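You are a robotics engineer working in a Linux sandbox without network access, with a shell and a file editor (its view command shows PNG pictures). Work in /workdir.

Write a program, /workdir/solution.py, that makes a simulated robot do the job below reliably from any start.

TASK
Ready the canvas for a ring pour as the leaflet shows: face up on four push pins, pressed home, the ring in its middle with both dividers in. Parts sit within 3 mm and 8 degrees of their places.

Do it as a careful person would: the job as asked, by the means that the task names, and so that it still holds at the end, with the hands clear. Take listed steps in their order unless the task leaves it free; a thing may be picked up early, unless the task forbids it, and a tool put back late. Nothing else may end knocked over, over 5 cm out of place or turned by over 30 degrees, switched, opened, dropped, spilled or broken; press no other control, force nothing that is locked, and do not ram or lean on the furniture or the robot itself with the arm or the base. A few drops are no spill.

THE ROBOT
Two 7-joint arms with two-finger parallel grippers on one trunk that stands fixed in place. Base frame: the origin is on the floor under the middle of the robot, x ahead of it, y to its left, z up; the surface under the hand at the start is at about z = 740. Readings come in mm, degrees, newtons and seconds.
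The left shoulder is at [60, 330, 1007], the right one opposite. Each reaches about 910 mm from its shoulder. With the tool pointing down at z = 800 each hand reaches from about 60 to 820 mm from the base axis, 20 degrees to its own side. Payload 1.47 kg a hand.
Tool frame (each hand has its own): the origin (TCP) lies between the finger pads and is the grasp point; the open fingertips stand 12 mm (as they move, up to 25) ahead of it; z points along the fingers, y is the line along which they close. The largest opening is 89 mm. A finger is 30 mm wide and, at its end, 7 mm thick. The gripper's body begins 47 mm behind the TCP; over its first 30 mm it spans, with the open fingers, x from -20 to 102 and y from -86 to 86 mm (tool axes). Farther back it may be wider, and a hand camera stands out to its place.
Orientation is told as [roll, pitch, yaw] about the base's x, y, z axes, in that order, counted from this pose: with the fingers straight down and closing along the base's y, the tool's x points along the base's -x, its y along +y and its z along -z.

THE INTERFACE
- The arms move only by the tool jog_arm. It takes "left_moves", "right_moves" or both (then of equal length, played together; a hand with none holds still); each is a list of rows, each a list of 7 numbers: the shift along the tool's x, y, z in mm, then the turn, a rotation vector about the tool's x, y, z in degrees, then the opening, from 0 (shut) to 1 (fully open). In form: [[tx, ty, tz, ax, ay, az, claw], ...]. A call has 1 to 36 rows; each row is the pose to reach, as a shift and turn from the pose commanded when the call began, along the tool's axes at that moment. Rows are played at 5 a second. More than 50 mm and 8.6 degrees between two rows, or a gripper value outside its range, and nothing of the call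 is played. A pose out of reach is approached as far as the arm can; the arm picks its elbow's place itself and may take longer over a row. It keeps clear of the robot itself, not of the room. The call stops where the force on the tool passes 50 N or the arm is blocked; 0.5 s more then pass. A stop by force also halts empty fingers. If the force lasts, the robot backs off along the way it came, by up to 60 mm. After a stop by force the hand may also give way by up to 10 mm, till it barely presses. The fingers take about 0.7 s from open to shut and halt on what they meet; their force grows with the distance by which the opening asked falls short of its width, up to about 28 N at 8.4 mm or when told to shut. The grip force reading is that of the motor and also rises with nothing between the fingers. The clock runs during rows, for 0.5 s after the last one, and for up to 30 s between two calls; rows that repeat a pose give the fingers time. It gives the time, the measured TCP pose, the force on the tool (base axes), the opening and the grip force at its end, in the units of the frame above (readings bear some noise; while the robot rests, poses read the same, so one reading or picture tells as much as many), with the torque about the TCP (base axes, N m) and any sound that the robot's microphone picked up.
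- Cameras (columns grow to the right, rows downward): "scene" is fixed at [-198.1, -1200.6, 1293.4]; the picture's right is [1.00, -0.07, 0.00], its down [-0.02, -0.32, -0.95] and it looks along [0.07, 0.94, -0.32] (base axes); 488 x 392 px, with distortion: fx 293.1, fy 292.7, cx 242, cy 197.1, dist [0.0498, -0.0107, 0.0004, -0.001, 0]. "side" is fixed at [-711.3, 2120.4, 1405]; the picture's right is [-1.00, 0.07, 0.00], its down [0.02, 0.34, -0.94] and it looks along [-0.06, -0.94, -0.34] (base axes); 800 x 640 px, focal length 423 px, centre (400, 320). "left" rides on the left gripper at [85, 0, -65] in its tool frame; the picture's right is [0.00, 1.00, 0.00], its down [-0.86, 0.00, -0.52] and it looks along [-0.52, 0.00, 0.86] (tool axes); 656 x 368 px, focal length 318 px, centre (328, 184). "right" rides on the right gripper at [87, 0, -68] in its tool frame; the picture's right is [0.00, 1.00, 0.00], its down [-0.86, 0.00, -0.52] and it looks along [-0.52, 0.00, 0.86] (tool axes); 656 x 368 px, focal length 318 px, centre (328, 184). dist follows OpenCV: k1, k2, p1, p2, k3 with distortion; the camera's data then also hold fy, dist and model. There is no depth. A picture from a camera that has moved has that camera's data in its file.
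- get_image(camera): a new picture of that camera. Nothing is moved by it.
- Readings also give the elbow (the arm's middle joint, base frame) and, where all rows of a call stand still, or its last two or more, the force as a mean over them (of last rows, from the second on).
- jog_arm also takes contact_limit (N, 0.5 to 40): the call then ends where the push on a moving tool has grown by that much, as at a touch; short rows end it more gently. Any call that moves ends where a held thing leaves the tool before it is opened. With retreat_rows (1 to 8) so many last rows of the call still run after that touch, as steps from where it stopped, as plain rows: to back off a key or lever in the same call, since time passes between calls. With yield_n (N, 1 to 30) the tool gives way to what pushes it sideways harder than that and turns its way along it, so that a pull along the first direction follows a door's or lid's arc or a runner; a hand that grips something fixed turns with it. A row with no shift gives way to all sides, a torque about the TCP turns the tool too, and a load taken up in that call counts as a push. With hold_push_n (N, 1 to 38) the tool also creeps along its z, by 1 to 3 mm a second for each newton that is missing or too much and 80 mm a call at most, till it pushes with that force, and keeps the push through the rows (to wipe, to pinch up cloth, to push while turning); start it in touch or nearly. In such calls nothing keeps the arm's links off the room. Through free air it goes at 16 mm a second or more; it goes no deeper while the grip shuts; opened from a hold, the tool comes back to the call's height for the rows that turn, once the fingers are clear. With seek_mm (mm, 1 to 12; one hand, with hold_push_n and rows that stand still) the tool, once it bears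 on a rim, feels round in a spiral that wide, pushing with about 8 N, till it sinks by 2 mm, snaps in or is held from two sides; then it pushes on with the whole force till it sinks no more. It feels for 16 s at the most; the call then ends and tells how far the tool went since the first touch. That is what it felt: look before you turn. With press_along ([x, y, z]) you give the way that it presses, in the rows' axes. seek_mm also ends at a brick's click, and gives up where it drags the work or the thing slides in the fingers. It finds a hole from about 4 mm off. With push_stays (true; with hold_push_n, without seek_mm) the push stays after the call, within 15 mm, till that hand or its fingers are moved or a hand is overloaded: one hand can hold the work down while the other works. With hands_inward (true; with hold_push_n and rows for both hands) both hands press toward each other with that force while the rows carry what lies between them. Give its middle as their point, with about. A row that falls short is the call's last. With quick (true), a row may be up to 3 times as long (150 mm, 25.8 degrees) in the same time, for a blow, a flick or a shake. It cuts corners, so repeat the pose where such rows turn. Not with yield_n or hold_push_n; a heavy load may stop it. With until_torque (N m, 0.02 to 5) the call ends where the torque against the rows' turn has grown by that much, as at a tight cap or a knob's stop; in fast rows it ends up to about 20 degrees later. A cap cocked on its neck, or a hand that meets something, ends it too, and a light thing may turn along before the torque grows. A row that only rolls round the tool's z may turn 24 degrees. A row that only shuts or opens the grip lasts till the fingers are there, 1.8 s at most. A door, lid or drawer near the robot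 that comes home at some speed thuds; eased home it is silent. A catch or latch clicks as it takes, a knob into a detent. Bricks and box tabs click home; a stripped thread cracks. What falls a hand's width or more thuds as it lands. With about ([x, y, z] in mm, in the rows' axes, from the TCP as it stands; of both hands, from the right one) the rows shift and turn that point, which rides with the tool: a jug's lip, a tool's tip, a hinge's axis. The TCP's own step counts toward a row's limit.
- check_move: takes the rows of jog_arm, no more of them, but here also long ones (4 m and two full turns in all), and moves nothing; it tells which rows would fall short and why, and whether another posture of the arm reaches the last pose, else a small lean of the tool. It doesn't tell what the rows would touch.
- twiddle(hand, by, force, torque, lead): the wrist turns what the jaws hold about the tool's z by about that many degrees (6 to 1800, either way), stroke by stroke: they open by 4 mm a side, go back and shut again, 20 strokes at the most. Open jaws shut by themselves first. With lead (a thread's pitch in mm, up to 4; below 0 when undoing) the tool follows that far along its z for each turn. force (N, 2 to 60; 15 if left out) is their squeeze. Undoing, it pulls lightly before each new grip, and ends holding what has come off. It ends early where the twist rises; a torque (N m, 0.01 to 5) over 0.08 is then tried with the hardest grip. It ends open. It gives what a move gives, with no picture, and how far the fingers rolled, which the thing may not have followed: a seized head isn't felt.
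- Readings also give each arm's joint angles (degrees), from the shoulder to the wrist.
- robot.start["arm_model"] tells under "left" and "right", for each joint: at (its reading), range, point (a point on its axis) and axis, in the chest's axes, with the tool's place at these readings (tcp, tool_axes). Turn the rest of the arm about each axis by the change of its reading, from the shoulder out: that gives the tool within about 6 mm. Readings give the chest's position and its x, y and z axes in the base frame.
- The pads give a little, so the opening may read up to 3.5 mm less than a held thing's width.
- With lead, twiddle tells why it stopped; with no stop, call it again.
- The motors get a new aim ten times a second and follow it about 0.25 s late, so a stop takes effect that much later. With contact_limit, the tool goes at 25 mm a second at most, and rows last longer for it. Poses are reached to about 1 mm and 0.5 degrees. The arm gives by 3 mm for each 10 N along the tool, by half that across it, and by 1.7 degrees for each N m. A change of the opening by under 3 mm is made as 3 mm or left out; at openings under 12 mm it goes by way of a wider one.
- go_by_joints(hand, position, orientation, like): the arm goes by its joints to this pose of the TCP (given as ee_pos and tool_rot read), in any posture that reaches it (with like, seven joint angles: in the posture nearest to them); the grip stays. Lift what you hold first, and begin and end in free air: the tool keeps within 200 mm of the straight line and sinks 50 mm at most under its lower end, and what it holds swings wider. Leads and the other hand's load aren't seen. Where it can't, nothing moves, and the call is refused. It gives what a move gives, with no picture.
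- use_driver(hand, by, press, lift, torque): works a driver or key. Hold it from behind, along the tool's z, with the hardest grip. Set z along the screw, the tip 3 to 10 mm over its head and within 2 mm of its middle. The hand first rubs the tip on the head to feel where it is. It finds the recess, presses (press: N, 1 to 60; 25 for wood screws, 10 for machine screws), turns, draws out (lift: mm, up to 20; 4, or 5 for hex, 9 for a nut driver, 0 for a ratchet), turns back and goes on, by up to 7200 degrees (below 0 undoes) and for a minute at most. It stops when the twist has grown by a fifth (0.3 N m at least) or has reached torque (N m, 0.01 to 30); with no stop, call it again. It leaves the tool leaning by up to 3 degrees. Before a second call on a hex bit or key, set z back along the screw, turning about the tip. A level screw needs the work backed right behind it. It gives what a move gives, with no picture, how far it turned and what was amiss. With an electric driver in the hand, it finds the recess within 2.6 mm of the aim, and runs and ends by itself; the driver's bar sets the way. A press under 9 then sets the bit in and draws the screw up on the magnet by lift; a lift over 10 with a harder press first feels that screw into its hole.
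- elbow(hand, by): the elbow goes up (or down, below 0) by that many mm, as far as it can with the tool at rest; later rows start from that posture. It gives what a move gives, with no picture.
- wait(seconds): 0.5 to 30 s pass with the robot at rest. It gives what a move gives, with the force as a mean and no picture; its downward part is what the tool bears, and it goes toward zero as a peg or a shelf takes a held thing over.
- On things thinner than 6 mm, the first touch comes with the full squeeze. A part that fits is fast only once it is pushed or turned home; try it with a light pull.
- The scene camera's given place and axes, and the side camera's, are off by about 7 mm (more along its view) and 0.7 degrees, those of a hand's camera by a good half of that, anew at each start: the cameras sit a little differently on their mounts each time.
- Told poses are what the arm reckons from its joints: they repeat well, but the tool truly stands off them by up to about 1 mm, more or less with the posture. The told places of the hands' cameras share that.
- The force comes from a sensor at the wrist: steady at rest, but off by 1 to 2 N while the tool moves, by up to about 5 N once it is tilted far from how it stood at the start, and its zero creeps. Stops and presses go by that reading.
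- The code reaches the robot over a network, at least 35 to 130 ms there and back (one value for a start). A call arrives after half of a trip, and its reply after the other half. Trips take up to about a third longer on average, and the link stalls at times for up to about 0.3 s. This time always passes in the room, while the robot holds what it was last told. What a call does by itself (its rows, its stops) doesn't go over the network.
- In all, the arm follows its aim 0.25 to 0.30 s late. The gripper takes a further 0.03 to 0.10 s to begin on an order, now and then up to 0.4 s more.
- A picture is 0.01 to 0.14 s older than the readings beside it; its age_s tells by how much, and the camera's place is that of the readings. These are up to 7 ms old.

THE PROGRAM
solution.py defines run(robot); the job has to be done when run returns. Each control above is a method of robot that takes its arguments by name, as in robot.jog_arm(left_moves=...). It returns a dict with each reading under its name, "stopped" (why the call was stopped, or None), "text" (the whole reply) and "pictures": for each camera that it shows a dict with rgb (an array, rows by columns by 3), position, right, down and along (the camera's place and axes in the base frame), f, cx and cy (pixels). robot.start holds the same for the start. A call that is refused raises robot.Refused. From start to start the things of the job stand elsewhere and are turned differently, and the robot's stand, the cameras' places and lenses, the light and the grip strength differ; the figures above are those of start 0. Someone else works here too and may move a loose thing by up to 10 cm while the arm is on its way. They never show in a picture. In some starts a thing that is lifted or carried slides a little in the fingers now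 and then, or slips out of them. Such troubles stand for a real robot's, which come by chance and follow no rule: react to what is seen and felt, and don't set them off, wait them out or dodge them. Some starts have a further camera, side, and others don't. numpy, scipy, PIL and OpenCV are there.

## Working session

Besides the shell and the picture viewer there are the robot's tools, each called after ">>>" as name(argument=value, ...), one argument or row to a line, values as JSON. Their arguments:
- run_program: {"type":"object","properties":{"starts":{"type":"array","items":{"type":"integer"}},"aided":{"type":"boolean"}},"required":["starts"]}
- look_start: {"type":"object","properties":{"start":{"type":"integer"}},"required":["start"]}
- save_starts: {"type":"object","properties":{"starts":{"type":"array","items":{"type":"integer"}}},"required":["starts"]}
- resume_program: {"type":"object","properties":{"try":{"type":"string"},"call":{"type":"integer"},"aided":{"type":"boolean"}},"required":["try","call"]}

Start 0 reads:
time_s: 0.0
left_ee_pos: [423.4, 186.8, 1066.6]
left_tool_rot: [0.0, 0.0, 0.0]
left_ft_force: [0.0, 0.0, 0.0]
left_wrist_torque: [0.0, 0.0, 0.0]
left_grip_width: 88.9
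left_grasp_force: 0.0
left_joint angles: [58.7, -20.6, -30.9, 117.9, -10.5, 80.1, -148.7]
left_elbow: [52.0, 396.0, 1297.2]
right_ee_pos: [381.7, -90.0, 1090.8]
right_tool_rot: [-0.1, 0.0, -0.1]
right_ft_force: [0.0, 0.0, 0.0]
right_wrist_torque: [0.0, 0.0, 0.0]
right_grip_width: 88.9
right_grasp_force: 0.1
right_joint angles: [46.3, -15.0, -8.1, 112.0, -2.2, 82.9, -141.2]
right_elbow: [48.0, -354.0, 1303.0]
chest position: [0.0, -0.0, 1007.0]
chest axes: [[1.0, 0.0, 0.0], [0.0, 1.0, 0.0], [0.0, 0.0, 1.0]]
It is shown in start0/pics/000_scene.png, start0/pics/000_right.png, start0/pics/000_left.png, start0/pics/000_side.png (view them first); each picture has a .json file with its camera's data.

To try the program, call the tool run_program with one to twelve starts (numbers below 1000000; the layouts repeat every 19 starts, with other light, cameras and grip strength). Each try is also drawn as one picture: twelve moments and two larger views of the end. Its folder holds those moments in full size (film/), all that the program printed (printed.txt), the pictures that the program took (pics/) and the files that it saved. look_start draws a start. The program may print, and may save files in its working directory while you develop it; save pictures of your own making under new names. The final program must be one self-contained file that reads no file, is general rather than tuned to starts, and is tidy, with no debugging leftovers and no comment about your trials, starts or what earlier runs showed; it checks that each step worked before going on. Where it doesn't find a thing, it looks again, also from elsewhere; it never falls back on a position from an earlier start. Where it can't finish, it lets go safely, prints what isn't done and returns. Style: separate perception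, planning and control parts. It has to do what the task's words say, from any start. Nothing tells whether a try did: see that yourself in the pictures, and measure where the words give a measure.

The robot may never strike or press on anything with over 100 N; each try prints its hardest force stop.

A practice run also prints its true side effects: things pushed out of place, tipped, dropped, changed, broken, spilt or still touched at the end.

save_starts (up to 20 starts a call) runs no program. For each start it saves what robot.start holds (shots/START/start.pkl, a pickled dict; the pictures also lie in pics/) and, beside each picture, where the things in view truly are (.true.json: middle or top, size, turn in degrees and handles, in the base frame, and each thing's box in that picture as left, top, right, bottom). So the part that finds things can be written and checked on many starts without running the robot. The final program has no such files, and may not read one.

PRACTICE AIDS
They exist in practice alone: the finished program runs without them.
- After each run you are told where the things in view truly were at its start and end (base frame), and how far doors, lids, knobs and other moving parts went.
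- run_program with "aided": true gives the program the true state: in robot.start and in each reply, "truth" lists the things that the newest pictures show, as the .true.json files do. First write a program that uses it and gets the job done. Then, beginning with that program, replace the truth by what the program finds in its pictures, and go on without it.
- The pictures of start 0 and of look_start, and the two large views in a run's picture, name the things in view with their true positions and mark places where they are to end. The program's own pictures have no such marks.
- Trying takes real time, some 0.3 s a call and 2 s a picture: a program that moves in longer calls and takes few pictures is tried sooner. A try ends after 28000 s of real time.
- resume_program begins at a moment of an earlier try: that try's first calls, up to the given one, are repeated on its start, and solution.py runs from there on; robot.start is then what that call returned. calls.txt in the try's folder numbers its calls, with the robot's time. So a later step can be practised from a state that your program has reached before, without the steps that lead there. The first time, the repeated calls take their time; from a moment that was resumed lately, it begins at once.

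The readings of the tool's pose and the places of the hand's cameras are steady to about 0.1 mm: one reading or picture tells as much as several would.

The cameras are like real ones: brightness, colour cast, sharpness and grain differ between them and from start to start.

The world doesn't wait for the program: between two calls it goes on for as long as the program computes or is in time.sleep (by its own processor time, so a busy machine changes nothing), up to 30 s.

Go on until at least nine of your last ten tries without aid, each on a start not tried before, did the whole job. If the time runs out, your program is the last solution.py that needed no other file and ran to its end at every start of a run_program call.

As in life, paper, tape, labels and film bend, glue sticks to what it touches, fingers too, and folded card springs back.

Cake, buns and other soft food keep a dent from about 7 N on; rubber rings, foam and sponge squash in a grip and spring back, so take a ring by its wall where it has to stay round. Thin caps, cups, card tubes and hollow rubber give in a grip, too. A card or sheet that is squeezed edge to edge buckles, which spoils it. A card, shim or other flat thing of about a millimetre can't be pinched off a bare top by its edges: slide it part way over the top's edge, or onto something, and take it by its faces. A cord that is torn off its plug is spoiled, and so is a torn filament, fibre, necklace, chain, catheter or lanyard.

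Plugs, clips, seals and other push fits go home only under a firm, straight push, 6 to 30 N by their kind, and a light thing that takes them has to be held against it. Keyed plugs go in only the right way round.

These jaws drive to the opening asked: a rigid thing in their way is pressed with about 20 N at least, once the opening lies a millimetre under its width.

```bash
cd /workdir; ls -laR . | head -60; cat start0/pics/*.json; nproc; free -g; python3 -c "import cv2, scipy, numpy; print(cv2.__version__, scipy.__version__, numpy.__version__)"
```

```text
.:
total 16
drwxr-xr-x  4 agent agent 4096 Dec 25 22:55 .
drwxr-xr-x 22 root  root  4096 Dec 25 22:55 ..
drwxr-xr-x  2 agent agent 4096 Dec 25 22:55 pics
drwxr-xr-x  3 agent agent 4096 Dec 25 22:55 start0

./pics:
total 8
drwxr-xr-x 2 agent agent 4096 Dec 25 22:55 .
drwxr-xr-x 4 agent agent 4096 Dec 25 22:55 ..

./start0:
total 12
drwxr-xr-x 3 agent agent 4096 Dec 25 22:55 .
drwxr-xr-x 4 agent agent 4096 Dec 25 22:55 ..
drwxr-xr-x 2 agent agent 4096 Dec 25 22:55 pics

./start0/pics:
total 1672
drwxr-xr-x 2 agent agent   4096 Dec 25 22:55 .
drwxr-xr-x 3 agent agent   4096 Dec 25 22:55 ..
-rw-r--r-- 1 agent agent    194 Jan  1  1970 000_left.json
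-rw-r--r-- 1 agent agent 298413 Jan  1  1970 000_left.png
-rw-r--r-- 1 agent agent    195 Jan  1  1970 000_right.json
-rw-r--r-- 1 agent agent 333579 Jan  1  1970 000_right.png
-rw-r--r-- 1 agent agent    276 Jan  1  1970 000_scene.json
-rw-r--r-- 1 agent agent 267874 Jan  1  1970 000_scene.png
-rw-r--r-- 1 agent agent    197 Jan  1  1970 000_side.json
-rw-r--r-- 1 agent agent 779413 Jan  1  1970 000_side.png
{"position": [338.6, 187.0, 1131.6], "right": [0.001, 1.0, -0.0009], "down": [0.8559, -0.0004, 0.5172], "along": [0.5172, -0.0013, -0.8559], "f": 317.5, "cx": 328.0, "cy": 184.0, "age_s": 0.051}{"position": [294.8, -90.4, 1158.8], "right": [0.0023, 1.0, -0.0014], "down": [0.8559, -0.0013, 0.5171], "along": [0.5171, -0.0024, -0.8559], "f": 317.5, "cx": 328.0, "cy": 184.0, "age_s": 0.022}{"position": [-198.1, -1200.6, 1293.4], "right": [0.9972, -0.0747, 0.0], "down": [-0.024, -0.3208, -0.9469], "along": [0.0707, 0.9442, -0.3217], "f": 293.1, "cx": 242.0, "cy": 197.1, "fy": 292.7, "dist": [0.0498, -0.0107, 0.0004, -0.001, 0], "model": "radial", "age_s": 0.078}{"position": [-711.3, 2120.4, 1405.0], "right": [-0.9978, 0.0659, 0.0], "down": [0.0224, 0.3399, -0.9402], "along": [-0.062, -0.9381, -0.3407], "f": 422.8, "cx": 400.0, "cy": 320.0, "age_s": 0.065}2
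               total        used        free      shared  buff/cache   available
Mem:               3           0           3           0           0           3
Swap:              0           0           0
4.12.0 1.16.1 2.3.5
```

View /workdir/start0/pics/000_scene.png

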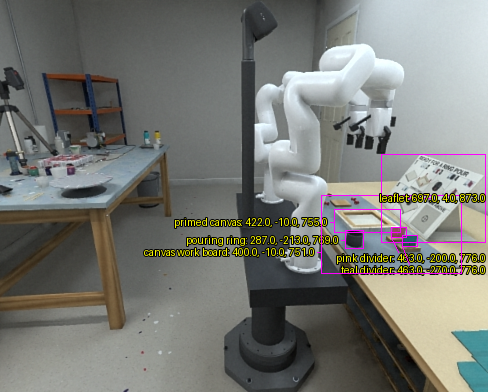

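View /workdir/start0/pics/000_right.png

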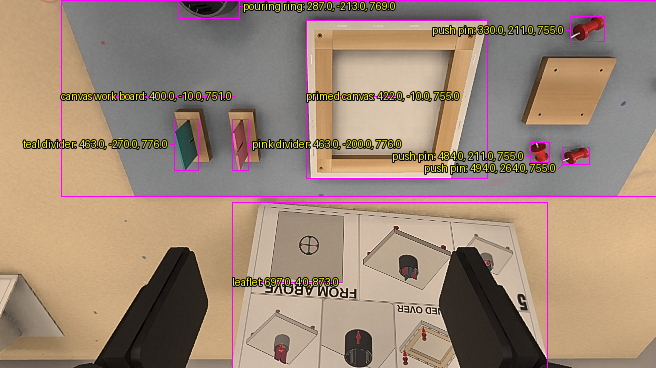

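View /workdir/start0/pics/000_left.png

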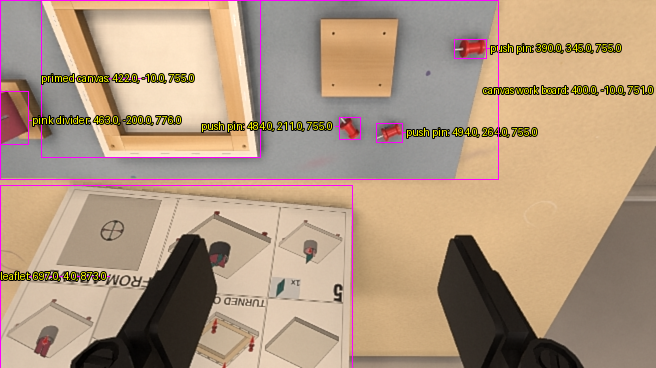

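View /workdir/start0/pics/000_side.png

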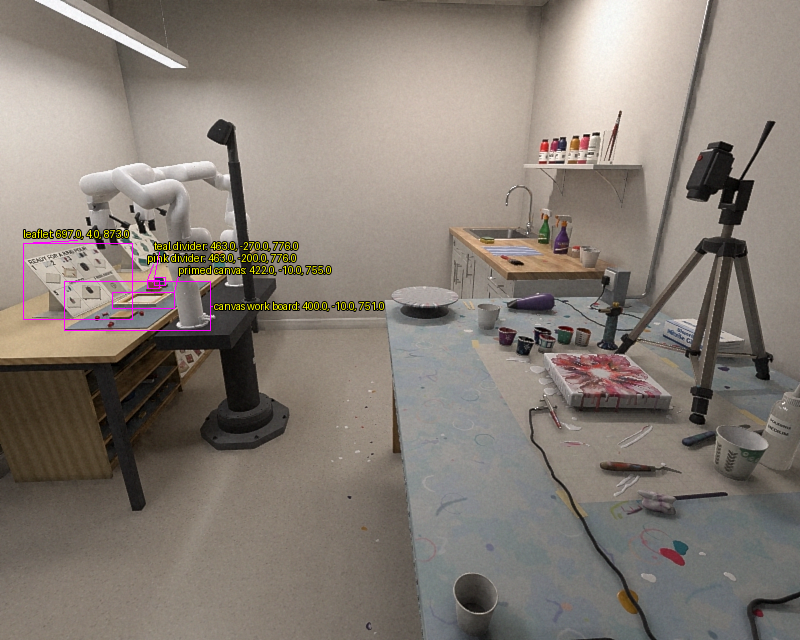

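>>> save_starts(
  starts=[0,1,2,3,4,5,6,7,8,9,10,11,12,13,14,15,16,17,18],
)

```text
shots/0: start.pkl, pics/000_scene.true.json, pics/000_right.true.json, pics/000_left.true.json, pics/000_side.true.json
shots/1: start.pkl, pics/000_scene.true.json, pics/000_right.true.json, pics/000_left.true.json, pics/000_side.true.json
shots/2: start.pkl, pics/000_scene.true.json, pics/000_right.true.json, pics/000_left.true.json, pics/000_side.true.json
shots/3: start.pkl, pics/000_scene.true.json, pics/000_right.true.json, pics/000_left.true.json, pics/000_side.true.json
shots/4: start.pkl, pics/000_scene.true.json, pics/000_right.true.json, pics/000_left.true.json, pics/000_side.true.json
shots/5: start.pkl, pics/000_scene.true.json, pics/000_right.true.json, pics/000_left.true.json, pics/000_side.true.json
shots/6: start.pkl, pics/000_scene.true.json, pics/000_right.true.json, pics/000_left.true.json, pics/000_side.true.json
shots/7: start.pkl, pics/000_scene.true.json, pics/000_right.true.json, pics/000_left.true.json, pics/000_side.true.json
shots/8: start.pkl, pics/000_scene.true.json, pics/000_right.true.json, pics/000_left.true.json, pics/000_side.true.json
shots/9: start.pkl, pics/000_scene.true.json, pics/000_right.true.json, pics/000_left.true.json, pics/000_side.true.json
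shots/10: start.pkl, pics/000_scene.true.json, pics/000_right.true.json, pics/000_left.true.json, pics/000_side.true.json
shots/11: start.pkl, pics/000_scene.true.json, pics/000_right.true.json, pics/000_left.true.json, pics/000_side.true.json
shots/12: start.pkl, pics/000_scene.true.json, pics/000_right.true.json, pics/000_left.true.json, pics/000_side.true.json
shots/13: start.pkl, pics/000_scene.true.json, pics/000_right.true.json, pics/000_left.true.json, pics/000_side.true.json
shots/14: start.pkl, pics/000_scene.true.json, pics/000_right.true.json, pics/000_left.true.json, pics/000_side.true.json
shots/15: start.pkl, pics/000_scene.true.json, pics/000_right.true.json, pics/000_left.true.json, pics/000_side.true.json
shots/16: start.pkl, pics/000_scene.true.json, pics/000_right.true.json, pics/000_left.true.json, pics/000_side.true.json
shots/17: start.pkl, pics/000_scene.true.json, pics/000_right.true.json, pics/000_left.true.json, pics/000_side.true.json
shots/18: start.pkl, pics/000_scene.true.json, pics/000_right.true.json, pics/000_left.true.json, pics/000_side.true.json
```

```bash
cd /workdir; ls shots/0 shots/0/pics; cat shots/0/pics/000_right.true.json; echo; cat shots/0/pics/000_left.true.json; echo; cat shots/0/pics/000_scene.true.json; python3 -c "
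import pickle
d=pickle.load(open('shots/0/start.pkl','rb'))
for k,v in d.items():
    if k!='pictures': print(k,':',v)
for k,v in d['pictures'].items(): print(k,{a:(b if a!='rgb' else b.shape) for a,b in v.items()})
"
```

```text
shots/0:
pics
start.pkl

shots/0/pics:
000_left.json
000_left.png
000_left.true.json
000_right.json
000_right.png
000_right.true.json
000_scene.json
000_scene.png
000_scene.true.json
000_side.json
000_side.png
000_side.true.json
{"time_s": 0.0, "things": [{"name": "primed canvas", "centre": [422.0, -10.0, 755.0], "size": [203.0, 203.0, 18.0], "yaw": -90.0, "tilt": 0, "foot_top_z": [746.0, 764.0], "box": [306, 20, 487, 178]}, {"name": "pouring ring", "centre": [287.0, -213.0, 769.0], "size": [58.0, 58.0, 46.0], "yaw": 61.0, "tilt": 0, "foot_top_z": [746.0, 792.0], "box": [178, 0, 239, 18]}, {"name": "pink divider", "centre": [463.0, -200.0, 776.0], "size": [51.0, 2.0, 60.0], "yaw": 0.0, "tilt": 0, "foot_top_z": [746.0, 806.0], "box": [232, 119, 248, 170]}, {"name": "teal divider", "centre": [463.0, -270.0, 776.0], "size": [51.0, 2.0, 60.0], "yaw": 0.0, "tilt": 0, "foot_top_z": [746.0, 806.0], "box": [174, 119, 198, 170]}, {"name": "push pin", "centre": [330.0, 211.0, 755.0], "size": [19.0, 19.0, 32.0], "yaw": -171.0, "tilt": 94, "foot_top_z": [743.0, 767.0], "box": [570, 16, 604, 41]}, {"name": "push pin", "centre": [494.0, 264.0, 755.0], "size": [19.0, 19.0, 32.0], "yaw": 45.0, "tilt": 94, "foot_top_z": [743.0, 767.0], "box": [562, 147, 589, 164]}, {"name": "push pin", "centre": [484.0, 211.0, 755.0], "size": [19.0, 19.0, 32.0], "yaw": -32.0, "tilt": 94, "foot_top_z": [743.0, 767.0], "box": [530, 142, 549, 162]}, {"name": "push pin", "centre": [390.0, 345.0, 755.0], "size": [19.0, 19.0, 32.0], "yaw": 27.0, "tilt": 94, "foot_top_z": [743.0, 767.0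]}, {"name": "canvas work board", "centre": [400.0, -10.0, 751.0], "size": [760.0, 335.0, 22.0], "yaw": -90.0, "tilt": 0, "foot_top_z": [740.0, 762.0], "box": [61, 0, 656, 196]}, {"name": "leaflet", "centre": [697.0, 4.0, 873.0], "size": [420.0, 193.0, 265.0], "yaw": -96.0, "tilt": 0, "foot_top_z": [740.0, 1005.0], "box": [232, 202, 547, 368]}]}
{"time_s": 0.0, "things": [{"name": "primed canvas", "centre": [422.0, -10.0, 755.0], "size": [203.0, 203.0, 18.0], "yaw": -90.0, "tilt": 0, "foot_top_z": [746.0, 764.0], "box": [41, 0, 260, 157]}, {"name": "pouring ring", "centre": [287.0, -213.0, 769.0], "size": [58.0, 58.0, 46.0], "yaw": 61.0, "tilt": 0, "foot_top_z": [746.0, 792.0]}, {"name": "pink divider", "centre": [463.0, -200.0, 776.0], "size": [51.0, 2.0, 60.0], "yaw": 0.0, "tilt": 0, "foot_top_z": [746.0, 806.0], "box": [0, 91, 28, 144]}, {"name": "teal divider", "centre": [463.0, -270.0, 776.0], "size": [51.0, 2.0, 60.0], "yaw": 0.0, "tilt": 0, "foot_top_z": [746.0, 806.0]}, {"name": "push pin", "centre": [330.0, 211.0, 755.0], "size": [19.0, 19.0, 32.0], "yaw": -171.0, "tilt": 94, "foot_top_z": [743.0, 767.0]}, {"name": "push pin", "centre": [494.0, 264.0, 755.0], "size": [19.0, 19.0, 32.0], "yaw": 45.0, "tilt": 94, "foot_top_z": [743.0, 767.0], "box": [376, 123, 402, 142]}, {"name": "push pin", "centre": [484.0, 211.0, 755.0], "size": [19.0, 19.0, 32.0], "yaw": -32.0, "tilt": 94, "foot_top_z": [743.0, 767.0], "box": [339, 117, 360, 139]}, {"name": "push pin", "centre": [390.0, 345.0, 755.0], "size": [19.0, 19.0, 32.0], "yaw": 27.0, "tilt": 94, "foot_top_z": [743.0, 767.0], "box": [454, 39, 486, 58]}, {"name": "canvas work board", "centre": [400.0, -10.0, 751.0], "size": [760.0, 335.0, 22.0], "yaw": -90.0, "tilt": 0, "foot_top_z": [740.0, 762.0], "box": [0, 0, 498, 179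]}, {"name": "leaflet", "centre": [697.0, 4.0, 873.0], "size": [420.0, 193.0, 265.0], "yaw": -96.0, "tilt": 0, "foot_top_z": [740.0, 1005.0], "box": [0, 185, 352, 368]}]}
{"time_s": 0.0, "things": [{"name": "primed canvas", "centre": [422.0, -10.0, 755.0], "size": [203.0, 203.0, 18.0], "yaw": -90.0, "tilt": 0, "foot_top_z": [746.0, 764.0], "box": [334, 209, 400, 232]}, {"name": "pouring ring", "centre": [287.0, -213.0, 769.0], "size": [58.0, 58.0, 46.0], "yaw": 61.0, "tilt": 0, "foot_top_z": [746.0, 792.0], "box": [345, 230, 363, 248]}, {"name": "pink divider", "centre": [463.0, -200.0, 776.0], "size": [51.0, 2.0, 60.0], "yaw": 0.0, "tilt": 0, "foot_top_z": [746.0, 806.0], "box": [391, 227, 406, 237]}, {"name": "teal divider", "centre": [463.0, -270.0, 776.0], "size": [51.0, 2.0, 60.0], "yaw": 0.0, "tilt": 0, "foot_top_z": [746.0, 806.0], "box": [402, 235, 417, 246]}, {"name": "push pin", "centre": [330.0, 211.0, 755.0], "size": [19.0, 19.0, 32.0], "yaw": -171.0, "tilt": 94, "foot_top_z": [743.0, 767.0]}, {"name": "push pin", "centre": [494.0, 264.0, 755.0], "size": [19.0, 19.0, 32.0], "yaw": 45.0, "tilt": 94, "foot_top_z": [743.0, 767.0]}, {"name": "push pin", "centre": [484.0, 211.0, 755.0], "size": [19.0, 19.0, 32.0], "yaw": -32.0, "tilt": 94, "foot_top_z": [743.0, 767.0]}, {"name": "push pin", "centre": [390.0, 345.0, 755.0], "size": [19.0, 19.0, 32.0], "yaw": 27.0, "tilt": 94, "foot_top_z": [743.0, 767.0]}, {"name": "canvas work board", "centre": [400.0, -10.0, 751.0], "size": [760.0, 335.0, 22.0], "yaw": -90.0, "tilt": 0, "foot_top_z": [740.0, 762.0], "box": [321, 195, 461, 273]}, {"name": "leaflet", "centre": [697.0, 4.0, 873.0], "size": [420.0, 193.0, 265.0], "yaw": -96.0, "tilt": 0, "foot_top_z": [740.0, 1005.0], "box": [381, 154, 485, 242]}]}stopped : None
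text : time_s: 0.0
left_ee_pos: [423.4, 186.8, 1066.6]
left_tool_rot: [0.0, 0.0, 0.0]
left_ft_force: [0.0, 0.0, 0.0]
left_wrist_torque: [0.0, 0.0, 0.0]
left_grip_width: 88.9
left_grasp_force: 0.0
left_joint angles: [58.7, -20.6, -30.9, 117.9, -10.5, 80.1, -148.7]
left_elbow: [52.0, 396.0, 1297.2]
right_ee_pos: [381.7, -90.0, 1090.8]
right_tool_rot: [-0.1, 0.0, -0.1]
right_ft_force: [0.0, 0.0, 0.0]
right_wrist_torque: [0.0, 0.0, 0.0]
right_grip_width: 88.9
right_grasp_force: 0.1
right_joint angles: [46.3, -15.0, -8.1, 112.0, -2.2, 82.9, -141.2]
right_elbow: [48.0, -354.0, 1303.0]
chest position: [0.0, -0.0, 1007.0]
chest axes: [[1.0, 0.0, 0.0], [0.0, 1.0, 0.0], [0.0, 0.0, 1.0]]
time_s : 0.0
left_ee_pos : [423.4, 186.8, 1066.6]
left_tool_rot : [0.0, 0.0, 0.0]
left_ft_force : [0.0, 0.0, 0.0]
left_wrist_torque : [0.0, 0.0, 0.0]
left_grip_width : 88.9
left_grasp_force : 0.0
left_joint angles : [58.7, -20.6, -30.9, 117.9, -10.5, 80.1, -148.7]
left_elbow : [52.0, 396.0, 1297.2]
right_ee_pos : [381.7, -90.0, 1090.8]
right_tool_rot : [-0.1, 0.0, -0.1]
right_ft_force : [0.0, 0.0, 0.0]
right_wrist_torque : [0.0, 0.0, 0.0]
right_grip_width : 88.9
right_grasp_force : 0.1
right_joint angles : [46.3, -15.0, -8.1, 112.0, -2.2, 82.9, -141.2]
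right_elbow : [48.0, -354.0, 1303.0]
chest position : [0.0, -0.0, 1007.0]
chest axes : [[1.0, 0.0, 0.0], [0.0, 1.0, 0.0], [0.0, 0.0, 1.0]]
arm_model : {'left': {'at': [58.71, -20.56, -30.91, 117.88, -10.55, 80.11, -148.74], 'range': [[-175.0, 175.0], [-116.0, 118.0], [-175.0, 175.0], [-3.0, 181.0], [-175.0, 175.0], [-95.0, 178.0], [-175.0, 175.0]], 'point': [[60.0, 330.0, 0.0], [60.0, 330.0, 0.0], [6.6, 417.9, 274.3], [51.5, 395.9, 290.2], [358.5, 226.1, 306.5], [358.5, 226.1, 306.5], [423.5, 186.7, 209.5]], 'axis': [[0.0, 0.0, -1.0], [0.8545, 0.5194, 0.0], [0.1824, -0.3001, -0.9363], [0.4833, 0.8567, -0.1804], [-0.8422, 0.5112, 0.1715], [0.5189, 0.8548, 0.0], [-0.0003, 0.0002, 1.0]], 'slides': [False, False, False, False, False, False, False], 'tcp': [423.5, 186.7, 59.7], 'tool_axes': [[-1.0, 0.0, -0.0003], [0.0, 1.0, -0.0002], [0.0003, -0.0002, -1.0]]}, 'right': {'at': [46.31, -14.96, -8.14, 111.96, -2.16, 82.89, -141.21], 'range': [[-175.0, 175.0], [-116.0, 118.0], [-175.0, 175.0], [-3.0, 181.0], [-175.0, 175.0], [-95.0, 178.0], [-175.0, 175.0]], 'point': [[60.0, -330.0, 0.0], [60.0, -330.0, 0.0], [7.7, -384.7, 283.1], [47.8, -353.5, 296.5], [322.3, -137.2, 330.8], [322.3, -137.2, 330.8], [381.6, -89.8, 233.7]], 'axis': [[0.0, 0.0, 1.0], [-0.7231, 0.6908, 0.0], [-0.1784, -0.1867, 0.9661], [-0.6213, 0.7827, 0.0366], [0.7743, 0.6205, -0.1242], [-0.6254, 0.7803, -0.0009], [0.0002, -0.0009, -1.0]], 'slides': [False, False, False, False, False, False, False], 'tcp': [381.7, -89.9, 83.9], 'tool_axes': [[-1.0, 0.0014, -0.0002], [0.0014, 1.0, -0.0009], [0.0002, -0.0009, -1.0]]}}
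scene {'position': array([ -198.1, -1200.6,  1293.4]), 'right': array([ 0.9972, -0.0747,  0.    ]), 'down': array([-0.024 , -0.3208, -0.9469]), 'along': array([ 0.0707,  0.9442, -0.3217]), 'f': 293.1, 'cx': 242.0, 'cy': 197.1, 'fy': 292.7, 'dist': array([ 0.0498, -0.0107,  0.0004, -0.001 ,  0.    ]), 'model': 'radial', 'age_s': 0.078, 'rgb': (392, 488, 3)}
right {'position': array([ 294.8,  -90.4, 1158.8]), 'right': array([ 0.0023,  1.    , -0.0014]), 'down': array([ 0.8559, -0.0013,  0.5171]), 'along': array([ 0.5171, -0.0024, -0.8559]), 'f': 317.5, 'cx': 328.0, 'cy': 184.0, 'age_s': 0.022, 'rgb': (368, 656, 3)}
left {'position': array([ 338.6,  187. , 1131.6]), 'right': array([ 1.e-03,  1.e+00, -9.e-04]), 'down': array([ 8.559e-01, -4.000e-04,  5.172e-01]), 'along': array([ 0.5172, -0.0013, -0.8559]), 'f': 317.5, 'cx': 328.0, 'cy': 184.0, 'age_s': 0.051, 'rgb': (368, 656, 3)}
side {'position': array([-711.3, 2120.4, 1405. ]), 'right': array([-0.9978,  0.0659,  0.    ]), 'down': array([ 0.0224,  0.3399, -0.9402]), 'along': array([-0.062 , -0.9381, -0.3407]), 'f': 422.8, 'cx': 400.0, 'cy': 320.0, 'age_s': 0.065, 'rgb': (640, 800, 3)}
```

```bash
cd /workdir; cat > tab.py <<'E'
import json,glob,pickle
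for s in range(19):
    th={}
    print('--- start',s)
    seen=set()
    for f in sorted(glob.glob(f'shots/{s}/pics/*.true.json')):
        for t in json.load(open(f))['things']:
            k=(t['name'],tuple(t['centre']))
            if k in seen: continue
            seen.add(k)
            print('  ',t['name'],t['centre'],t['size'],t['yaw'],t['tilt'],t['foot_top_z'],{a:b for a,b in t.items() if a not in('name','centre','size','yaw','tilt','foot_top_z','box')} or '')
    d=pickle.load(open(f'shots/{s}/start.pkl','rb'))
    print('  L',d['left_ee_pos'],d['left_tool_rot'],'R',d['right_ee_pos'],d['right_tool_rot'],list(d['pictures']), d['pictures']['left']['f'], d['pictures']['right']['f'], d['pictures']['left']['rgb'].shape, 'dist' in d['pictures']['left'], d['chest position'])
E
python3 tab.py
```

```text
--- start 0
   primed canvas [422.0, -10.0, 755.0] [203.0, 203.0, 18.0] -90.0 0 [746.0, 764.0] 
   pouring ring [287.0, -213.0, 769.0] [58.0, 58.0, 46.0] 61.0 0 [746.0, 792.0] 
   pink divider [463.0, -200.0, 776.0] [51.0, 2.0, 60.0] 0.0 0 [746.0, 806.0] 
   teal divider [463.0, -270.0, 776.0] [51.0, 2.0, 60.0] 0.0 0 [746.0, 806.0] 
   push pin [330.0, 211.0, 755.0] [19.0, 19.0, 32.0] -171.0 94 [743.0, 767.0] 
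   push pin [494.0, 264.0, 755.0] [19.0, 19.0, 32.0] 45.0 94 [743.0, 767.0] 
   push pin [484.0, 211.0, 755.0] [19.0, 19.0, 32.0] -32.0 94 [743.0, 767.0] 
   push pin [390.0, 345.0, 755.0] [19.0, 19.0, 32.0] 27.0 94 [743.0, 767.0] 
   canvas work board [400.0, -10.0, 751.0] [760.0, 335.0, 22.0] -90.0 0 [740.0, 762.0] 
   leaflet [697.0, 4.0, 873.0] [420.0, 193.0, 265.0] -96.0 0 [740.0, 1005.0] 
  L [423.4, 186.8, 1066.6] [0.0, 0.0, 0.0] R [381.7, -90.0, 1090.8] [-0.1, 0.0, -0.1] ['scene', 'right', 'left', 'side'] 317.5 317.5 (368, 656, 3) False [0.0, -0.0, 1007.0]
--- start 1
   primed canvas [472.0, 90.0, 755.0] [203.0, 203.0, 18.0] -90.0 0 [746.0, 764.0] 
   pouring ring [340.0, -152.0, 769.0] [58.0, 58.0, 46.0] -13.0 0 [746.0, 792.0] 
   pink divider [513.0, -100.0, 776.0] [51.0, 2.0, 60.0] 0.0 0 [746.0, 806.0] 
   teal divider [513.0, -170.0, 776.0] [51.0, 2.0, 60.0] 0.0 0 [746.0, 806.0] 
   push pin [284.0, 155.0, 754.0] [19.0, 19.0, 32.0] 170.0 113 [736.0, 771.0] 
   push pin [319.0, 229.0, 755.0] [19.0, 19.0, 32.0] 107.0 94 [743.0, 767.0] 
   push pin [471.0, -40.0, 755.0] [19.0, 19.0, 32.0] 115.0 94 [743.0, 767.0] 
   push pin [382.0, 414.0, 755.0] [19.0, 19.0, 32.0] -150.0 94 [743.0, 767.0] 
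   canvas work board [450.0, 90.0, 751.0] [760.0, 335.0, 22.0] -90.0 0 [740.0, 762.0] 
   leaflet [766.0, 52.0, 873.0] [420.0, 193.0, 265.0] -100.0 0 [740.0, 1005.0] 
  L [425.0, 183.2, 1027.3] [0.1, -0.1, 0.0] R [449.3, -110.9, 1016.1] [0.0, 0.0, 0.0] ['scene', 'right', 'left', 'side'] 317.5 317.5 (368, 656, 3) False [-0.0, -0.0, 1007.0]
--- start 2
   primed canvas [472.0, 40.0, 755.0] [203.0, 203.0, 18.0] -90.0 0 [746.0, 764.0] 
   pouring ring [364.0, -225.0, 769.0] [58.0, 58.0, 46.0] 98.0 0 [746.0, 792.0] 
   pink divider [513.0, -150.0, 776.0] [51.0, 2.0, 60.0] 0.0 0 [746.0, 806.0] 
   teal divider [513.0, -220.0, 776.0] [51.0, 2.0, 60.0] 0.0 0 [746.0, 806.0] 
   push pin [535.0, 197.0, 755.0] [19.0, 19.0, 32.0] 20.0 94 [743.0, 767.0] 
   push pin [433.0, 385.0, 755.0] [19.0, 19.0, 32.0] 95.0 94 [743.0, 767.0] 
   push pin [294.0, 116.0, 755.0] [19.0, 19.0, 32.0] 167.0 94 [743.0, 767.0] 
   push pin [340.0, 59.0, 755.0] [19.0, 19.0, 32.0] -112.0 94 [743.0, 767.0] 
   canvas work board [450.0, 40.0, 751.0] [760.0, 335.0, 22.0] -90.0 0 [740.0, 762.0] 
   leaflet [757.0, 36.0, 873.0] [420.0, 193.0, 265.0] -81.0 0 [740.0, 1005.0] 
  L [356.5, 164.3, 1095.1] [-0.1, 0.0, 0.2] R [452.1, -98.4, 1041.5] [0.0, 0.0, 0.0] ['scene', 'right', 'left', 'side'] 317.5 317.5 (368, 656, 3) False [0.1, -0.0, 1006.9]
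--- start 3
   primed canvas [465.0, -21.0, 755.0] [203.0, 203.0, 18.0] -89.0 0 [746.0, 764.0] 
   pouring ring [459.0, -337.0, 769.0] [58.0, 58.0, 46.0] -6.0 0 [746.0, 792.0] 
   pink divider [507.0, -211.0, 776.0] [51.0, 2.0, 60.0] 1.0 0 [746.0, 806.0] 
   teal divider [508.0, -281.0, 776.0] [51.0, 2.0, 60.0] 1.0 0 [746.0, 806.0] 
   push pin [351.0, 307.0, 755.0] [19.0, 19.0, 32.0] 118.0 94 [743.0, 767.0] 
   push pin [388.0, 200.0, 755.0] [19.0, 19.0, 32.0] -148.0 94 [743.0, 767.0] 
   push pin [453.0, 330.0, 755.0] [19.0, 19.0, 32.0] 37.0 94 [743.0, 767.0] 
   push pin [445.0, 286.0, 755.0] [19.0, 19.0, 32.0] 62.0 94 [743.0, 767.0] 
   canvas work board [443.0, -22.0, 751.0] [760.0, 335.0, 22.0] -89.0 0 [740.0, 762.0] 
   leaflet [733.0, 117.0, 873.0] [420.0, 193.0, 265.0] -90.0 0 [740.0, 1005.0] 
  L [434.3, 305.7, 1010.1] [0.0, 0.0, 0.0] R [451.2, -102.3, 993.2] [0.1, 0.0, 0.1] ['scene', 'right', 'left', 'side'] 317.5 317.5 (368, 656, 3) False [-0.1, -0.1, 1006.9]
--- start 4
   primed canvas [465.0, 82.0, 755.0] [203.0, 203.0, 18.0] -91.0 0 [746.0, 764.0] 
   pouring ring [324.0, -160.0, 769.0] [58.0, 58.0, 46.0] -170.0 0 [746.0, 792.0] 
   pink divider [504.0, -109.0, 776.0] [51.0, 2.0, 60.0] -1.0 0 [746.0, 806.0] 
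   teal divider [503.0, -179.0, 776.0] [51.0, 2.0, 60.0] -1.0 0 [746.0, 806.0] 
   push pin [330.0, 342.0, 755.0] [19.0, 19.0, 32.0] -109.0 94 [743.0, 767.0] 
   push pin [320.0, 47.0, 755.0] [19.0, 19.0, 32.0] -107.0 94 [743.0, 767.0] 
   push pin [496.0, 407.0, 755.0] [19.0, 19.0, 32.0] -154.0 94 [743.0, 767.0] 
   push pin [327.0, 108.0, 755.0] [19.0, 19.0, 32.0] 109.0 94 [743.0, 767.0] 
   canvas work board [443.0, 82.0, 751.0] [760.0, 335.0, 22.0] -91.0 0 [740.0, 762.0] 
  L [358.7, 291.5, 1095.6] [0.1, 0.0, 0.0] R [390.6, -29.5, 1074.7] [0.0, 0.0, 0.1] ['scene', 'right', 'left', 'side'] 317.5 317.5 (368, 656, 3) False [-0.1, 0.1, 1007.1]
--- start 5
   primed canvas [472.0, -60.0, 755.0] [203.0, 203.0, 18.0] -90.0 0 [746.0, 764.0] 
   pouring ring [433.0, -279.0, 769.0] [58.0, 58.0, 46.0] -152.0 0 [746.0, 792.0] 
   pink divider [513.0, -250.0, 776.0] [51.0, 2.0, 60.0] 0.0 0 [746.0, 806.0] 
   teal divider [513.0, -320.0, 776.0] [51.0, 2.0, 60.0] 0.0 0 [746.0, 806.0] 
   push pin [603.0, 62.0, 755.0] [19.0, 19.0, 32.0] -30.0 94 [743.0, 767.0] 
   push pin [475.0, 273.0, 755.0] [19.0, 19.0, 32.0] 117.0 94 [743.0, 767.0] 
   push pin [468.0, 98.0, 755.0] [19.0, 19.0, 32.0] 83.0 94 [743.0, 767.0] 
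   push pin [586.0, 163.0, 755.0] [19.0, 19.0, 32.0] 173.0 94 [743.0, 767.0] 
   canvas work board [450.0, -60.0, 751.0] [760.0, 335.0, 22.0] -90.0 0 [740.0, 762.0] 
  L [369.7, 127.6, 1086.2] [0.0, 0.0, 0.0] R [396.2, -240.8, 1096.3] [0.1, -0.2, -0.2] ['scene', 'right', 'left', 'side'] 317.5 317.5 (368, 656, 3) False [-0.0, -0.1, 1007.1]
--- start 6
   primed canvas [516.0, -128.0, 755.0] [203.0, 203.0, 18.0] -89.0 0 [746.0, 764.0] 
   pouring ring [558.0, -478.0, 769.0] [58.0, 58.0, 46.0] -179.0 0 [746.0, 792.0] 
   pink divider [559.0, -317.0, 776.0] [51.0, 2.0, 60.0] 1.0 0 [746.0, 806.0] 
   teal divider [560.0, -387.0, 776.0] [51.0, 2.0, 60.0] 1.0 0 [746.0, 806.0] 
   push pin [589.0, 187.0, 755.0] [19.0, 19.0, 32.0] 90.0 94 [743.0, 767.0] 
   push pin [502.0, 190.0, 755.0] [19.0, 19.0, 32.0] 115.0 94 [743.0, 767.0] 
   push pin [367.0, 22.0, 755.0] [19.0, 19.0, 32.0] -139.0 94 [743.0, 767.0] 
   push pin [380.0, 87.0, 755.0] [19.0, 19.0, 32.0] -127.0 94 [743.0, 767.0] 
   canvas work board [494.0, -128.0, 751.0] [760.0, 335.0, 22.0] -89.0 0 [740.0, 762.0] 
   leaflet [803.0, -101.0, 873.0] [420.0, 193.0, 265.0] -96.0 0 [740.0, 1005.0] 
  L [442.7, 135.4, 1045.8] [0.0, 0.0, 0.1] R [411.6, -211.6, 1022.6] [-0.1, 0.0, 0.1] ['scene', 'right', 'left', 'side'] 317.5 317.5 (368, 656, 3) False [-0.2, -0.0, 1007.0]
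--- start 7
   primed canvas [470.0, 2.0, 755.0] [203.0, 203.0, 18.0] -90.0 0 [746.0, 764.0] 
   pouring ring [345.0, -175.0, 769.0] [58.0, 58.0, 46.0] 160.0 0 [746.0, 792.0] 
   pink divider [510.0, -188.0, 776.0] [51.0, 2.0, 60.0] 0.0 0 [746.0, 806.0] 
   teal divider [510.0, -258.0, 776.0] [51.0, 2.0, 60.0] 0.0 0 [746.0, 806.0] 
   push pin [573.0, 167.0, 755.0] [19.0, 19.0, 32.0] -126.0 94 [743.0, 767.0] 
   push pin [540.0, 174.0, 755.0] [19.0, 19.0, 32.0] -86.0 94 [743.0, 767.0] 
   canvas work board [448.0, 2.0, 751.0] [760.0, 335.0, 22.0] -90.0 0 [740.0, 762.0] 
   leaflet [760.0, -21.0, 873.0] [420.0, 193.0, 265.0] -96.0 0 [740.0, 1005.0] 
  L [432.4, 165.1, 1033.6] [-0.1, 0.0, 0.1] R [435.6, -155.5, 1009.2] [0.0, 0.0, 0.1] ['scene', 'right', 'left', 'side'] 317.5 317.5 (368, 656, 3) False [0.1, 0.1, 1007.0]
--- start 8
   primed canvas [414.0, -71.0, 755.0] [203.0, 203.0, 18.0] -90.0 0 [746.0, 764.0] 
   pouring ring [303.0, -319.0, 769.0] [58.0, 58.0, 46.0] 34.0 0 [746.0, 792.0] 
   pink divider [454.0, -261.0, 776.0] [51.0, 2.0, 60.0] 0.0 0 [746.0, 806.0] 
   teal divider [454.0, -331.0, 776.0] [51.0, 2.0, 60.0] 0.0 0 [746.0, 806.0] 
   push pin [450.0, 275.0, 755.0] [19.0, 19.0, 32.0] 11.0 94 [743.0, 767.0] 
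   push pin [261.0, 25.0, 755.0] [19.0, 19.0, 32.0] -88.0 94 [743.0, 767.0] 
   push pin [273.0, 203.0, 755.0] [19.0, 19.0, 32.0] 98.0 94 [743.0, 767.0] 
   push pin [345.0, 270.0, 755.0] [19.0, 19.0, 32.0] 85.0 94 [743.0, 767.0] 
   canvas work board [392.0, -71.0, 751.0] [760.0, 335.0, 22.0] -90.0 0 [740.0, 762.0] 
   leaflet [719.0, -52.0, 873.0] [420.0, 193.0, 265.0] -92.0 0 [740.0, 1005.0] 
  L [482.4, 229.1, 1002.6] [0.0, -0.1, 0.0] R [421.4, -191.8, 1037.3] [0.1, -0.1, 0.1] ['scene', 'right', 'left', 'side'] 317.5 317.5 (368, 656, 3) False [0.0, 0.1, 1007.0]
--- start 9
   primed canvas [513.0, -3.0, 755.0] [203.0, 203.0, 18.0] -90.0 0 [746.0, 764.0] 
   pouring ring [535.0, -325.0, 769.0] [58.0, 58.0, 46.0] -54.0 0 [746.0, 792.0] 
   pink divider [554.0, -193.0, 776.0] [51.0, 2.0, 60.0] 0.0 0 [746.0, 806.0] 
   teal divider [554.0, -263.0, 776.0] [51.0, 2.0, 60.0] 0.0 0 [746.0, 806.0] 
   push pin [586.0, 188.0, 755.0] [19.0, 19.0, 32.0] 61.0 94 [743.0, 767.0] 
   push pin [555.0, 302.0, 755.0] [19.0, 19.0, 32.0] -5.0 94 [743.0, 767.0] 
   push pin [588.0, 150.0, 755.0] [19.0, 19.0, 32.0] 35.0 94 [743.0, 767.0] 
   push pin [403.0, 192.0, 755.0] [19.0, 19.0, 32.0] 109.0 94 [743.0, 767.0] 
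   canvas work board [491.0, -3.0, 751.0] [760.0, 335.0, 22.0] -90.0 0 [740.0, 762.0] 
   leaflet [812.0, -40.0, 873.0] [420.0, 193.0, 265.0] -78.0 0 [740.0, 1005.0] 
  L [583.5, 289.0, 989.0] [0.0, 0.0, 0.0] R [443.3, -133.9, 1012.2] [0.0, 0.0, 0.0] ['scene', 'right', 'left', 'side'] 317.5 317.5 (368, 656, 3) False [0.0, 0.1, 1006.9]
--- start 10
   primed canvas [466.0, -101.0, 755.0] [203.0, 203.0, 18.0] -90.0 0 [746.0, 764.0] 
   pouring ring [415.0, -373.0, 769.0] [58.0, 58.0, 46.0] -166.0 0 [746.0, 792.0] 
   pink divider [507.0, -290.0, 776.0] [51.0, 2.0, 60.0] 0.0 0 [746.0, 806.0] 
   teal divider [507.0, -360.0, 776.0] [51.0, 2.0, 60.0] 0.0 0 [746.0, 806.0] 
   push pin [445.0, 35.0, 755.0] [19.0, 19.0, 32.0] 158.0 94 [743.0, 767.0] 
   push pin [538.0, 140.0, 755.0] [19.0, 19.0, 32.0] -31.0 94 [743.0, 767.0] 
   push pin [506.0, 78.0, 755.0] [19.0, 19.0, 32.0] 176.0 94 [743.0, 767.0] 
   push pin [303.0, 44.0, 755.0] [19.0, 19.0, 32.0] 103.0 94 [743.0, 767.0] 
   canvas work board [444.0, -101.0, 751.0] [760.0, 335.0, 22.0] -90.0 0 [740.0, 762.0] 
   leaflet [754.0, -173.0, 873.0] [420.0, 193.0, 265.0] -97.0 0 [740.0, 1005.0] 
  L [439.7, 143.8, 1010.4] [0.0, 0.0, 0.0] R [461.3, -338.3, 989.0] [0.0, -0.1, -0.3] ['scene', 'right', 'left', 'side'] 317.5 317.5 (368, 656, 3) False [0.1, 0.1, 1007.2]
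--- start 11
   primed canvas [463.0, -163.0, 755.0] [203.0, 203.0, 18.0] -90.0 0 [746.0, 764.0] 
   pouring ring [324.0, -420.0, 769.0] [58.0, 58.0, 46.0] 25.0 0 [746.0, 792.0] 
   pink divider [502.0, -353.0, 776.0] [51.0, 2.0, 60.0] 0.0 0 [746.0, 806.0] 
   teal divider [502.0, -423.0, 776.0] [51.0, 2.0, 60.0] 0.0 0 [746.0, 806.0] 
   push pin [317.0, -36.0, 755.0] [19.0, 19.0, 32.0] 137.0 94 [743.0, 767.0] 
   push pin [401.0, -16.0, 755.0] [19.0, 19.0, 32.0] 25.0 94 [743.0, 767.0] 
   push pin [470.0, -16.0, 755.0] [19.0, 19.0, 32.0] -38.0 94 [743.0, 767.0] 
   push pin [506.0, 68.0, 755.0] [19.0, 19.0, 32.0] 110.0 94 [743.0, 767.0] 
   canvas work board [441.0, -163.0, 751.0] [760.0, 335.0, 22.0] -90.0 0 [740.0, 762.0] 
   leaflet [747.0, -178.0, 873.0] [420.0, 193.0, 265.0] -87.0 0 [740.0, 1005.0] 
  L [457.7, 68.7, 1007.2] [0.0, 0.0, 0.0] R [430.2, -316.2, 1019.4] [0.0, 0.0, 0.1] ['scene', 'right', 'left', 'side'] 317.5 317.5 (368, 656, 3) False [-0.1, 0.1, 1006.9]
--- start 12
   primed canvas [422.0, -10.0, 755.0] [203.0, 203.0, 18.0] -90.0 0 [746.0, 764.0] 
   pouring ring [337.0, -295.0, 769.0] [58.0, 58.0, 46.0] -119.0 0 [746.0, 792.0] 
   pink divider [463.0, -200.0, 776.0] [51.0, 2.0, 60.0] 0.0 0 [746.0, 806.0] 
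   teal divider [463.0, -270.0, 776.0] [51.0, 2.0, 60.0] 0.0 0 [746.0, 806.0] 
   push pin [335.0, 191.0, 755.0] [19.0, 19.0, 32.0] -124.0 94 [743.0, 767.0] 
   push pin [523.0, 259.0, 755.0] [19.0, 19.0, 32.0] 113.0 94 [743.0, 767.0] 
   push pin [480.0, 234.0, 755.0] [19.0, 19.0, 32.0] -23.0 94 [743.0, 767.0] 
   leaflet [698.0, -84.0, 873.0] [420.0, 193.0, 265.0] -94.0 0 [740.0, 1005.0] 
   canvas work board [400.0, -10.0, 751.0] [760.0, 335.0, 22.0] -90.0 0 [740.0, 762.0] 
  L [408.6, 218.0, 1095.6] [0.0, 0.0, 0.0] R [473.9, -246.6, 1014.5] [-0.1, 0.0, 0.0] ['scene', 'right', 'left', 'side'] 317.5 317.5 (368, 656, 3) False [-0.2, -0.0, 1006.9]
--- start 13
   primed canvas [472.0, -60.0, 755.0] [203.0, 203.0, 18.0] -90.0 0 [746.0, 764.0] 
   pouring ring [542.0, -396.0, 769.0] [58.0, 58.0, 46.0] -111.0 0 [746.0, 792.0] 
   pink divider [513.0, -250.0, 776.0] [51.0, 2.0, 60.0] 0.0 0 [746.0, 806.0] 
   teal divider [513.0, -320.0, 776.0] [51.0, 2.0, 60.0] 0.0 0 [746.0, 806.0] 
   push pin [364.0, 83.0, 755.0] [19.0, 19.0, 32.0] 141.0 94 [743.0, 767.0] 
   push pin [447.0, 109.0, 755.0] [19.0, 19.0, 32.0] 134.0 94 [743.0, 767.0] 
   push pin [370.0, 267.0, 755.0] [19.0, 19.0, 32.0] -27.0 94 [743.0, 767.0] 
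   push pin [511.0, 215.0, 755.0] [19.0, 19.0, 32.0] 69.0 94 [743.0, 767.0] 
   canvas work board [450.0, -60.0, 751.0] [760.0, 335.0, 22.0] -90.0 0 [740.0, 762.0] 
   leaflet [762.0, -124.0, 873.0] [420.0, 193.0, 265.0] -93.0 0 [740.0, 1005.0] 
  L [408.6, 217.6, 1054.6] [0.1, 0.1, 0.0] R [423.9, -186.1, 1029.6] [0.0, 0.0, 0.0] ['scene', 'right', 'left', 'side'] 317.5 317.5 (368, 656, 3) False [-0.2, 0.1, 1007.1]
--- start 14
   primed canvas [468.0, -75.0, 755.0] [203.0, 203.0, 18.0] -89.0 0 [746.0, 764.0] 
   pouring ring [592.0, -327.0, 769.0] [58.0, 58.0, 46.0] -177.0 0 [746.0, 792.0] 
   pink divider [510.0, -264.0, 776.0] [51.0, 2.0, 60.0] 1.0 0 [746.0, 806.0] 
   teal divider [511.0, -334.0, 776.0] [51.0, 2.0, 60.0] 1.0 0 [746.0, 806.0] 
   push pin [320.0, 146.0, 755.0] [19.0, 19.0, 32.0] 93.0 94 [743.0, 767.0] 
   push pin [395.0, 196.0, 755.0] [19.0, 19.0, 32.0] -18.0 94 [743.0, 767.0] 
   push pin [354.0, 90.0, 755.0] [19.0, 19.0, 32.0] -98.0 94 [743.0, 767.0] 
   push pin [506.0, 145.0, 755.0] [19.0, 19.0, 32.0] -63.0 94 [743.0, 767.0] 
   canvas work board [446.0, -75.0, 751.0] [760.0, 335.0, 22.0] -89.0 0 [740.0, 762.0] 
   leaflet [773.0, -77.0, 873.0] [420.0, 193.0, 265.0] -83.0 0 [740.0, 1005.0] 
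  L [437.7, 150.7, 992.0] [0.0, 0.0, 0.1] R [529.9, -303.9, 1000.1] [0.0, -0.1, 0.1] ['scene', 'right', 'left', 'side'] 317.5 317.5 (368, 656, 3) False [0.2, 0.2, 1007.0]
--- start 15
   primed canvas [461.0, 85.0, 755.0] [203.0, 203.0, 18.0] -90.0 0 [746.0, 764.0] 
   pouring ring [350.0, -194.0, 769.0] [58.0, 58.0, 46.0] -120.0 0 [746.0, 792.0] 
   pink divider [501.0, -105.0, 776.0] [51.0, 2.0, 60.0] 0.0 0 [746.0, 806.0] 
   teal divider [500.0, -175.0, 776.0] [51.0, 2.0, 60.0] 0.0 0 [746.0, 806.0] 
   push pin [338.0, 281.0, 755.0] [19.0, 19.0, 32.0] -170.0 94 [743.0, 767.0] 
   push pin [574.0, 308.0, 755.0] [19.0, 19.0, 32.0] -48.0 94 [743.0, 767.0] 
   push pin [589.0, 231.0, 755.0] [19.0, 19.0, 32.0] 74.0 94 [743.0, 767.0] 
   canvas work board [439.0, 85.0, 751.0] [760.0, 335.0, 22.0] -90.0 0 [740.0, 762.0] 
   leaflet [763.0, 84.0, 873.0] [420.0, 193.0, 265.0] -95.0 0 [740.0, 1005.0] 
  L [302.0, 649.3, 1031.9] [-0.1, -0.1, -0.1] R [479.9, -104.1, 1044.7] [0.0, 0.0, -0.1] ['scene', 'right', 'left', 'side'] 317.5 317.5 (368, 656, 3) False [-0.0, -0.1, 1007.0]
--- start 16
   primed canvas [472.0, -60.0, 755.0] [203.0, 203.0, 18.0] -90.0 0 [746.0, 764.0] 
   pouring ring [438.0, -242.0, 769.0] [58.0, 58.0, 46.0] 8.0 0 [746.0, 792.0] 
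   pink divider [513.0, -250.0, 776.0] [51.0, 2.0, 60.0] 0.0 0 [746.0, 806.0] 
   teal divider [513.0, -320.0, 776.0] [51.0, 2.0, 60.0] 0.0 0 [746.0, 806.0] 
   push pin [537.0, 67.0, 755.0] [19.0, 19.0, 32.0] 14.0 94 [743.0, 767.0] 
   push pin [573.0, 93.0, 755.0] [19.0, 19.0, 32.0] 25.0 94 [743.0, 767.0] 
   canvas work board [450.0, -60.0, 751.0] [760.0, 335.0, 22.0] -90.0 0 [740.0, 762.0] 
   leaflet [749.0, -147.0, 873.0] [420.0, 193.0, 265.0] -95.0 0 [740.0, 1005.0] 
  L [441.4, 137.7, 988.2] [0.0, 0.0, 0.0] R [436.8, -233.6, 1069.9] [0.1, 0.0, 0.0] ['scene', 'right', 'left', 'side'] 317.5 317.5 (368, 656, 3) False [0.0, -0.1, 1006.9]
--- start 17
   primed canvas [422.0, -10.0, 755.0] [203.0, 203.0, 18.0] -90.0 0 [746.0, 764.0] 
   pouring ring [369.0, -309.0, 769.0] [58.0, 58.0, 46.0] -33.0 0 [746.0, 792.0] 
   pink divider [463.0, -200.0, 776.0] [51.0, 2.0, 60.0] 0.0 0 [746.0, 806.0] 
   teal divider [463.0, -270.0, 776.0] [51.0, 2.0, 60.0] 0.0 0 [746.0, 806.0] 
   push pin [257.0, 181.0, 755.0] [19.0, 19.0, 32.0] 105.0 94 [743.0, 767.0] 
   push pin [329.0, 154.0, 755.0] [19.0, 19.0, 32.0] -168.0 94 [743.0, 767.0] 
   push pin [280.0, 41.0, 755.0] [19.0, 19.0, 32.0] 129.0 94 [743.0, 767.0] 
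   push pin [337.0, 250.0, 755.0] [19.0, 19.0, 32.0] 13.0 94 [743.0, 767.0] 
   canvas work board [400.0, -10.0, 751.0] [760.0, 335.0, 22.0] -90.0 0 [740.0, 762.0] 
   leaflet [708.0, -21.0, 873.0] [420.0, 193.0, 265.0] -86.0 0 [740.0, 1005.0] 
  L [420.8, 192.1, 1061.3] [0.1, 0.0, 0.0] R [422.7, -188.0, 1082.8] [0.0, -0.1, 0.1] ['scene', 'right', 'left', 'side'] 317.5 317.5 (368, 656, 3) False [-0.0, 0.1, 1007.0]
--- start 18
   primed canvas [472.0, 90.0, 755.0] [203.0, 203.0, 18.0] -90.0 0 [746.0, 764.0] 
   pouring ring [570.0, -240.0, 769.0] [58.0, 58.0, 46.0] -54.0 0 [746.0, 792.0] 
   pink divider [513.0, -100.0, 776.0] [51.0, 2.0, 60.0] 0.0 0 [746.0, 806.0] 
   teal divider [513.0, -170.0, 776.0] [51.0, 2.0, 60.0] 0.0 0 [746.0, 806.0] 
   push pin [533.0, 398.0, 755.0] [19.0, 19.0, 32.0] 85.0 94 [743.0, 767.0] 
   push pin [557.0, 272.0, 755.0] [19.0, 19.0, 32.0] 12.0 94 [743.0, 767.0] 
   push pin [328.0, 219.0, 755.0] [19.0, 19.0, 32.0] 163.0 94 [743.0, 767.0] 
   push pin [570.0, 219.0, 755.0] [19.0, 19.0, 32.0] 27.0 94 [743.0, 767.0] 
   canvas work board [450.0, 90.0, 751.0] [760.0, 335.0, 22.0] -90.0 0 [740.0, 762.0] 
  L [371.4, 276.2, 1077.6] [0.0, 0.0, 0.0] R [390.2, -29.7, 1074.6] [0.0, 0.0, 0.1] ['scene', 'right', 'left', 'side'] 317.5 317.5 (368, 656, 3) False [0.0, -0.2, 1007.1]
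```

```bash
cd /workdir; mkdir -p v; cat > mont.py <<'E'
import cv2,numpy as np,pickle,sys
def mont(ims,cols):
    h=max(i.shape[0] for i in ims);w=max(i.shape[1] for i in ims)
    rows=(len(ims)+cols-1)//cols
    M=np.zeros((rows*h,cols*w,3),np.uint8)
    for k,i in enumerate(ims):
        M[k//cols*h:k//cols*h+i.shape[0],k%cols*w:k%cols*w+i.shape[1]]=i
    return M
if __name__=='__main__':
  for g in range(4):
    ims=[]
    for s in range(g*5,min(19,g*5+5)):
        d=pickle.load(open(f'shots/{s}/start.pkl','rb'))
        for c in('right','left'):
            i=d['pictures'][c]['rgb'][:,:,::-1].copy()
            cv2.putText(i,f'{s} {c}',(5,360),0,0.7,(0,255,0),2)
            ims.append(i)
    cv2.imwrite(f'v/m{g}.png',mont(ims,2))
E
python3 mont.py
```

```text
(no output)
```

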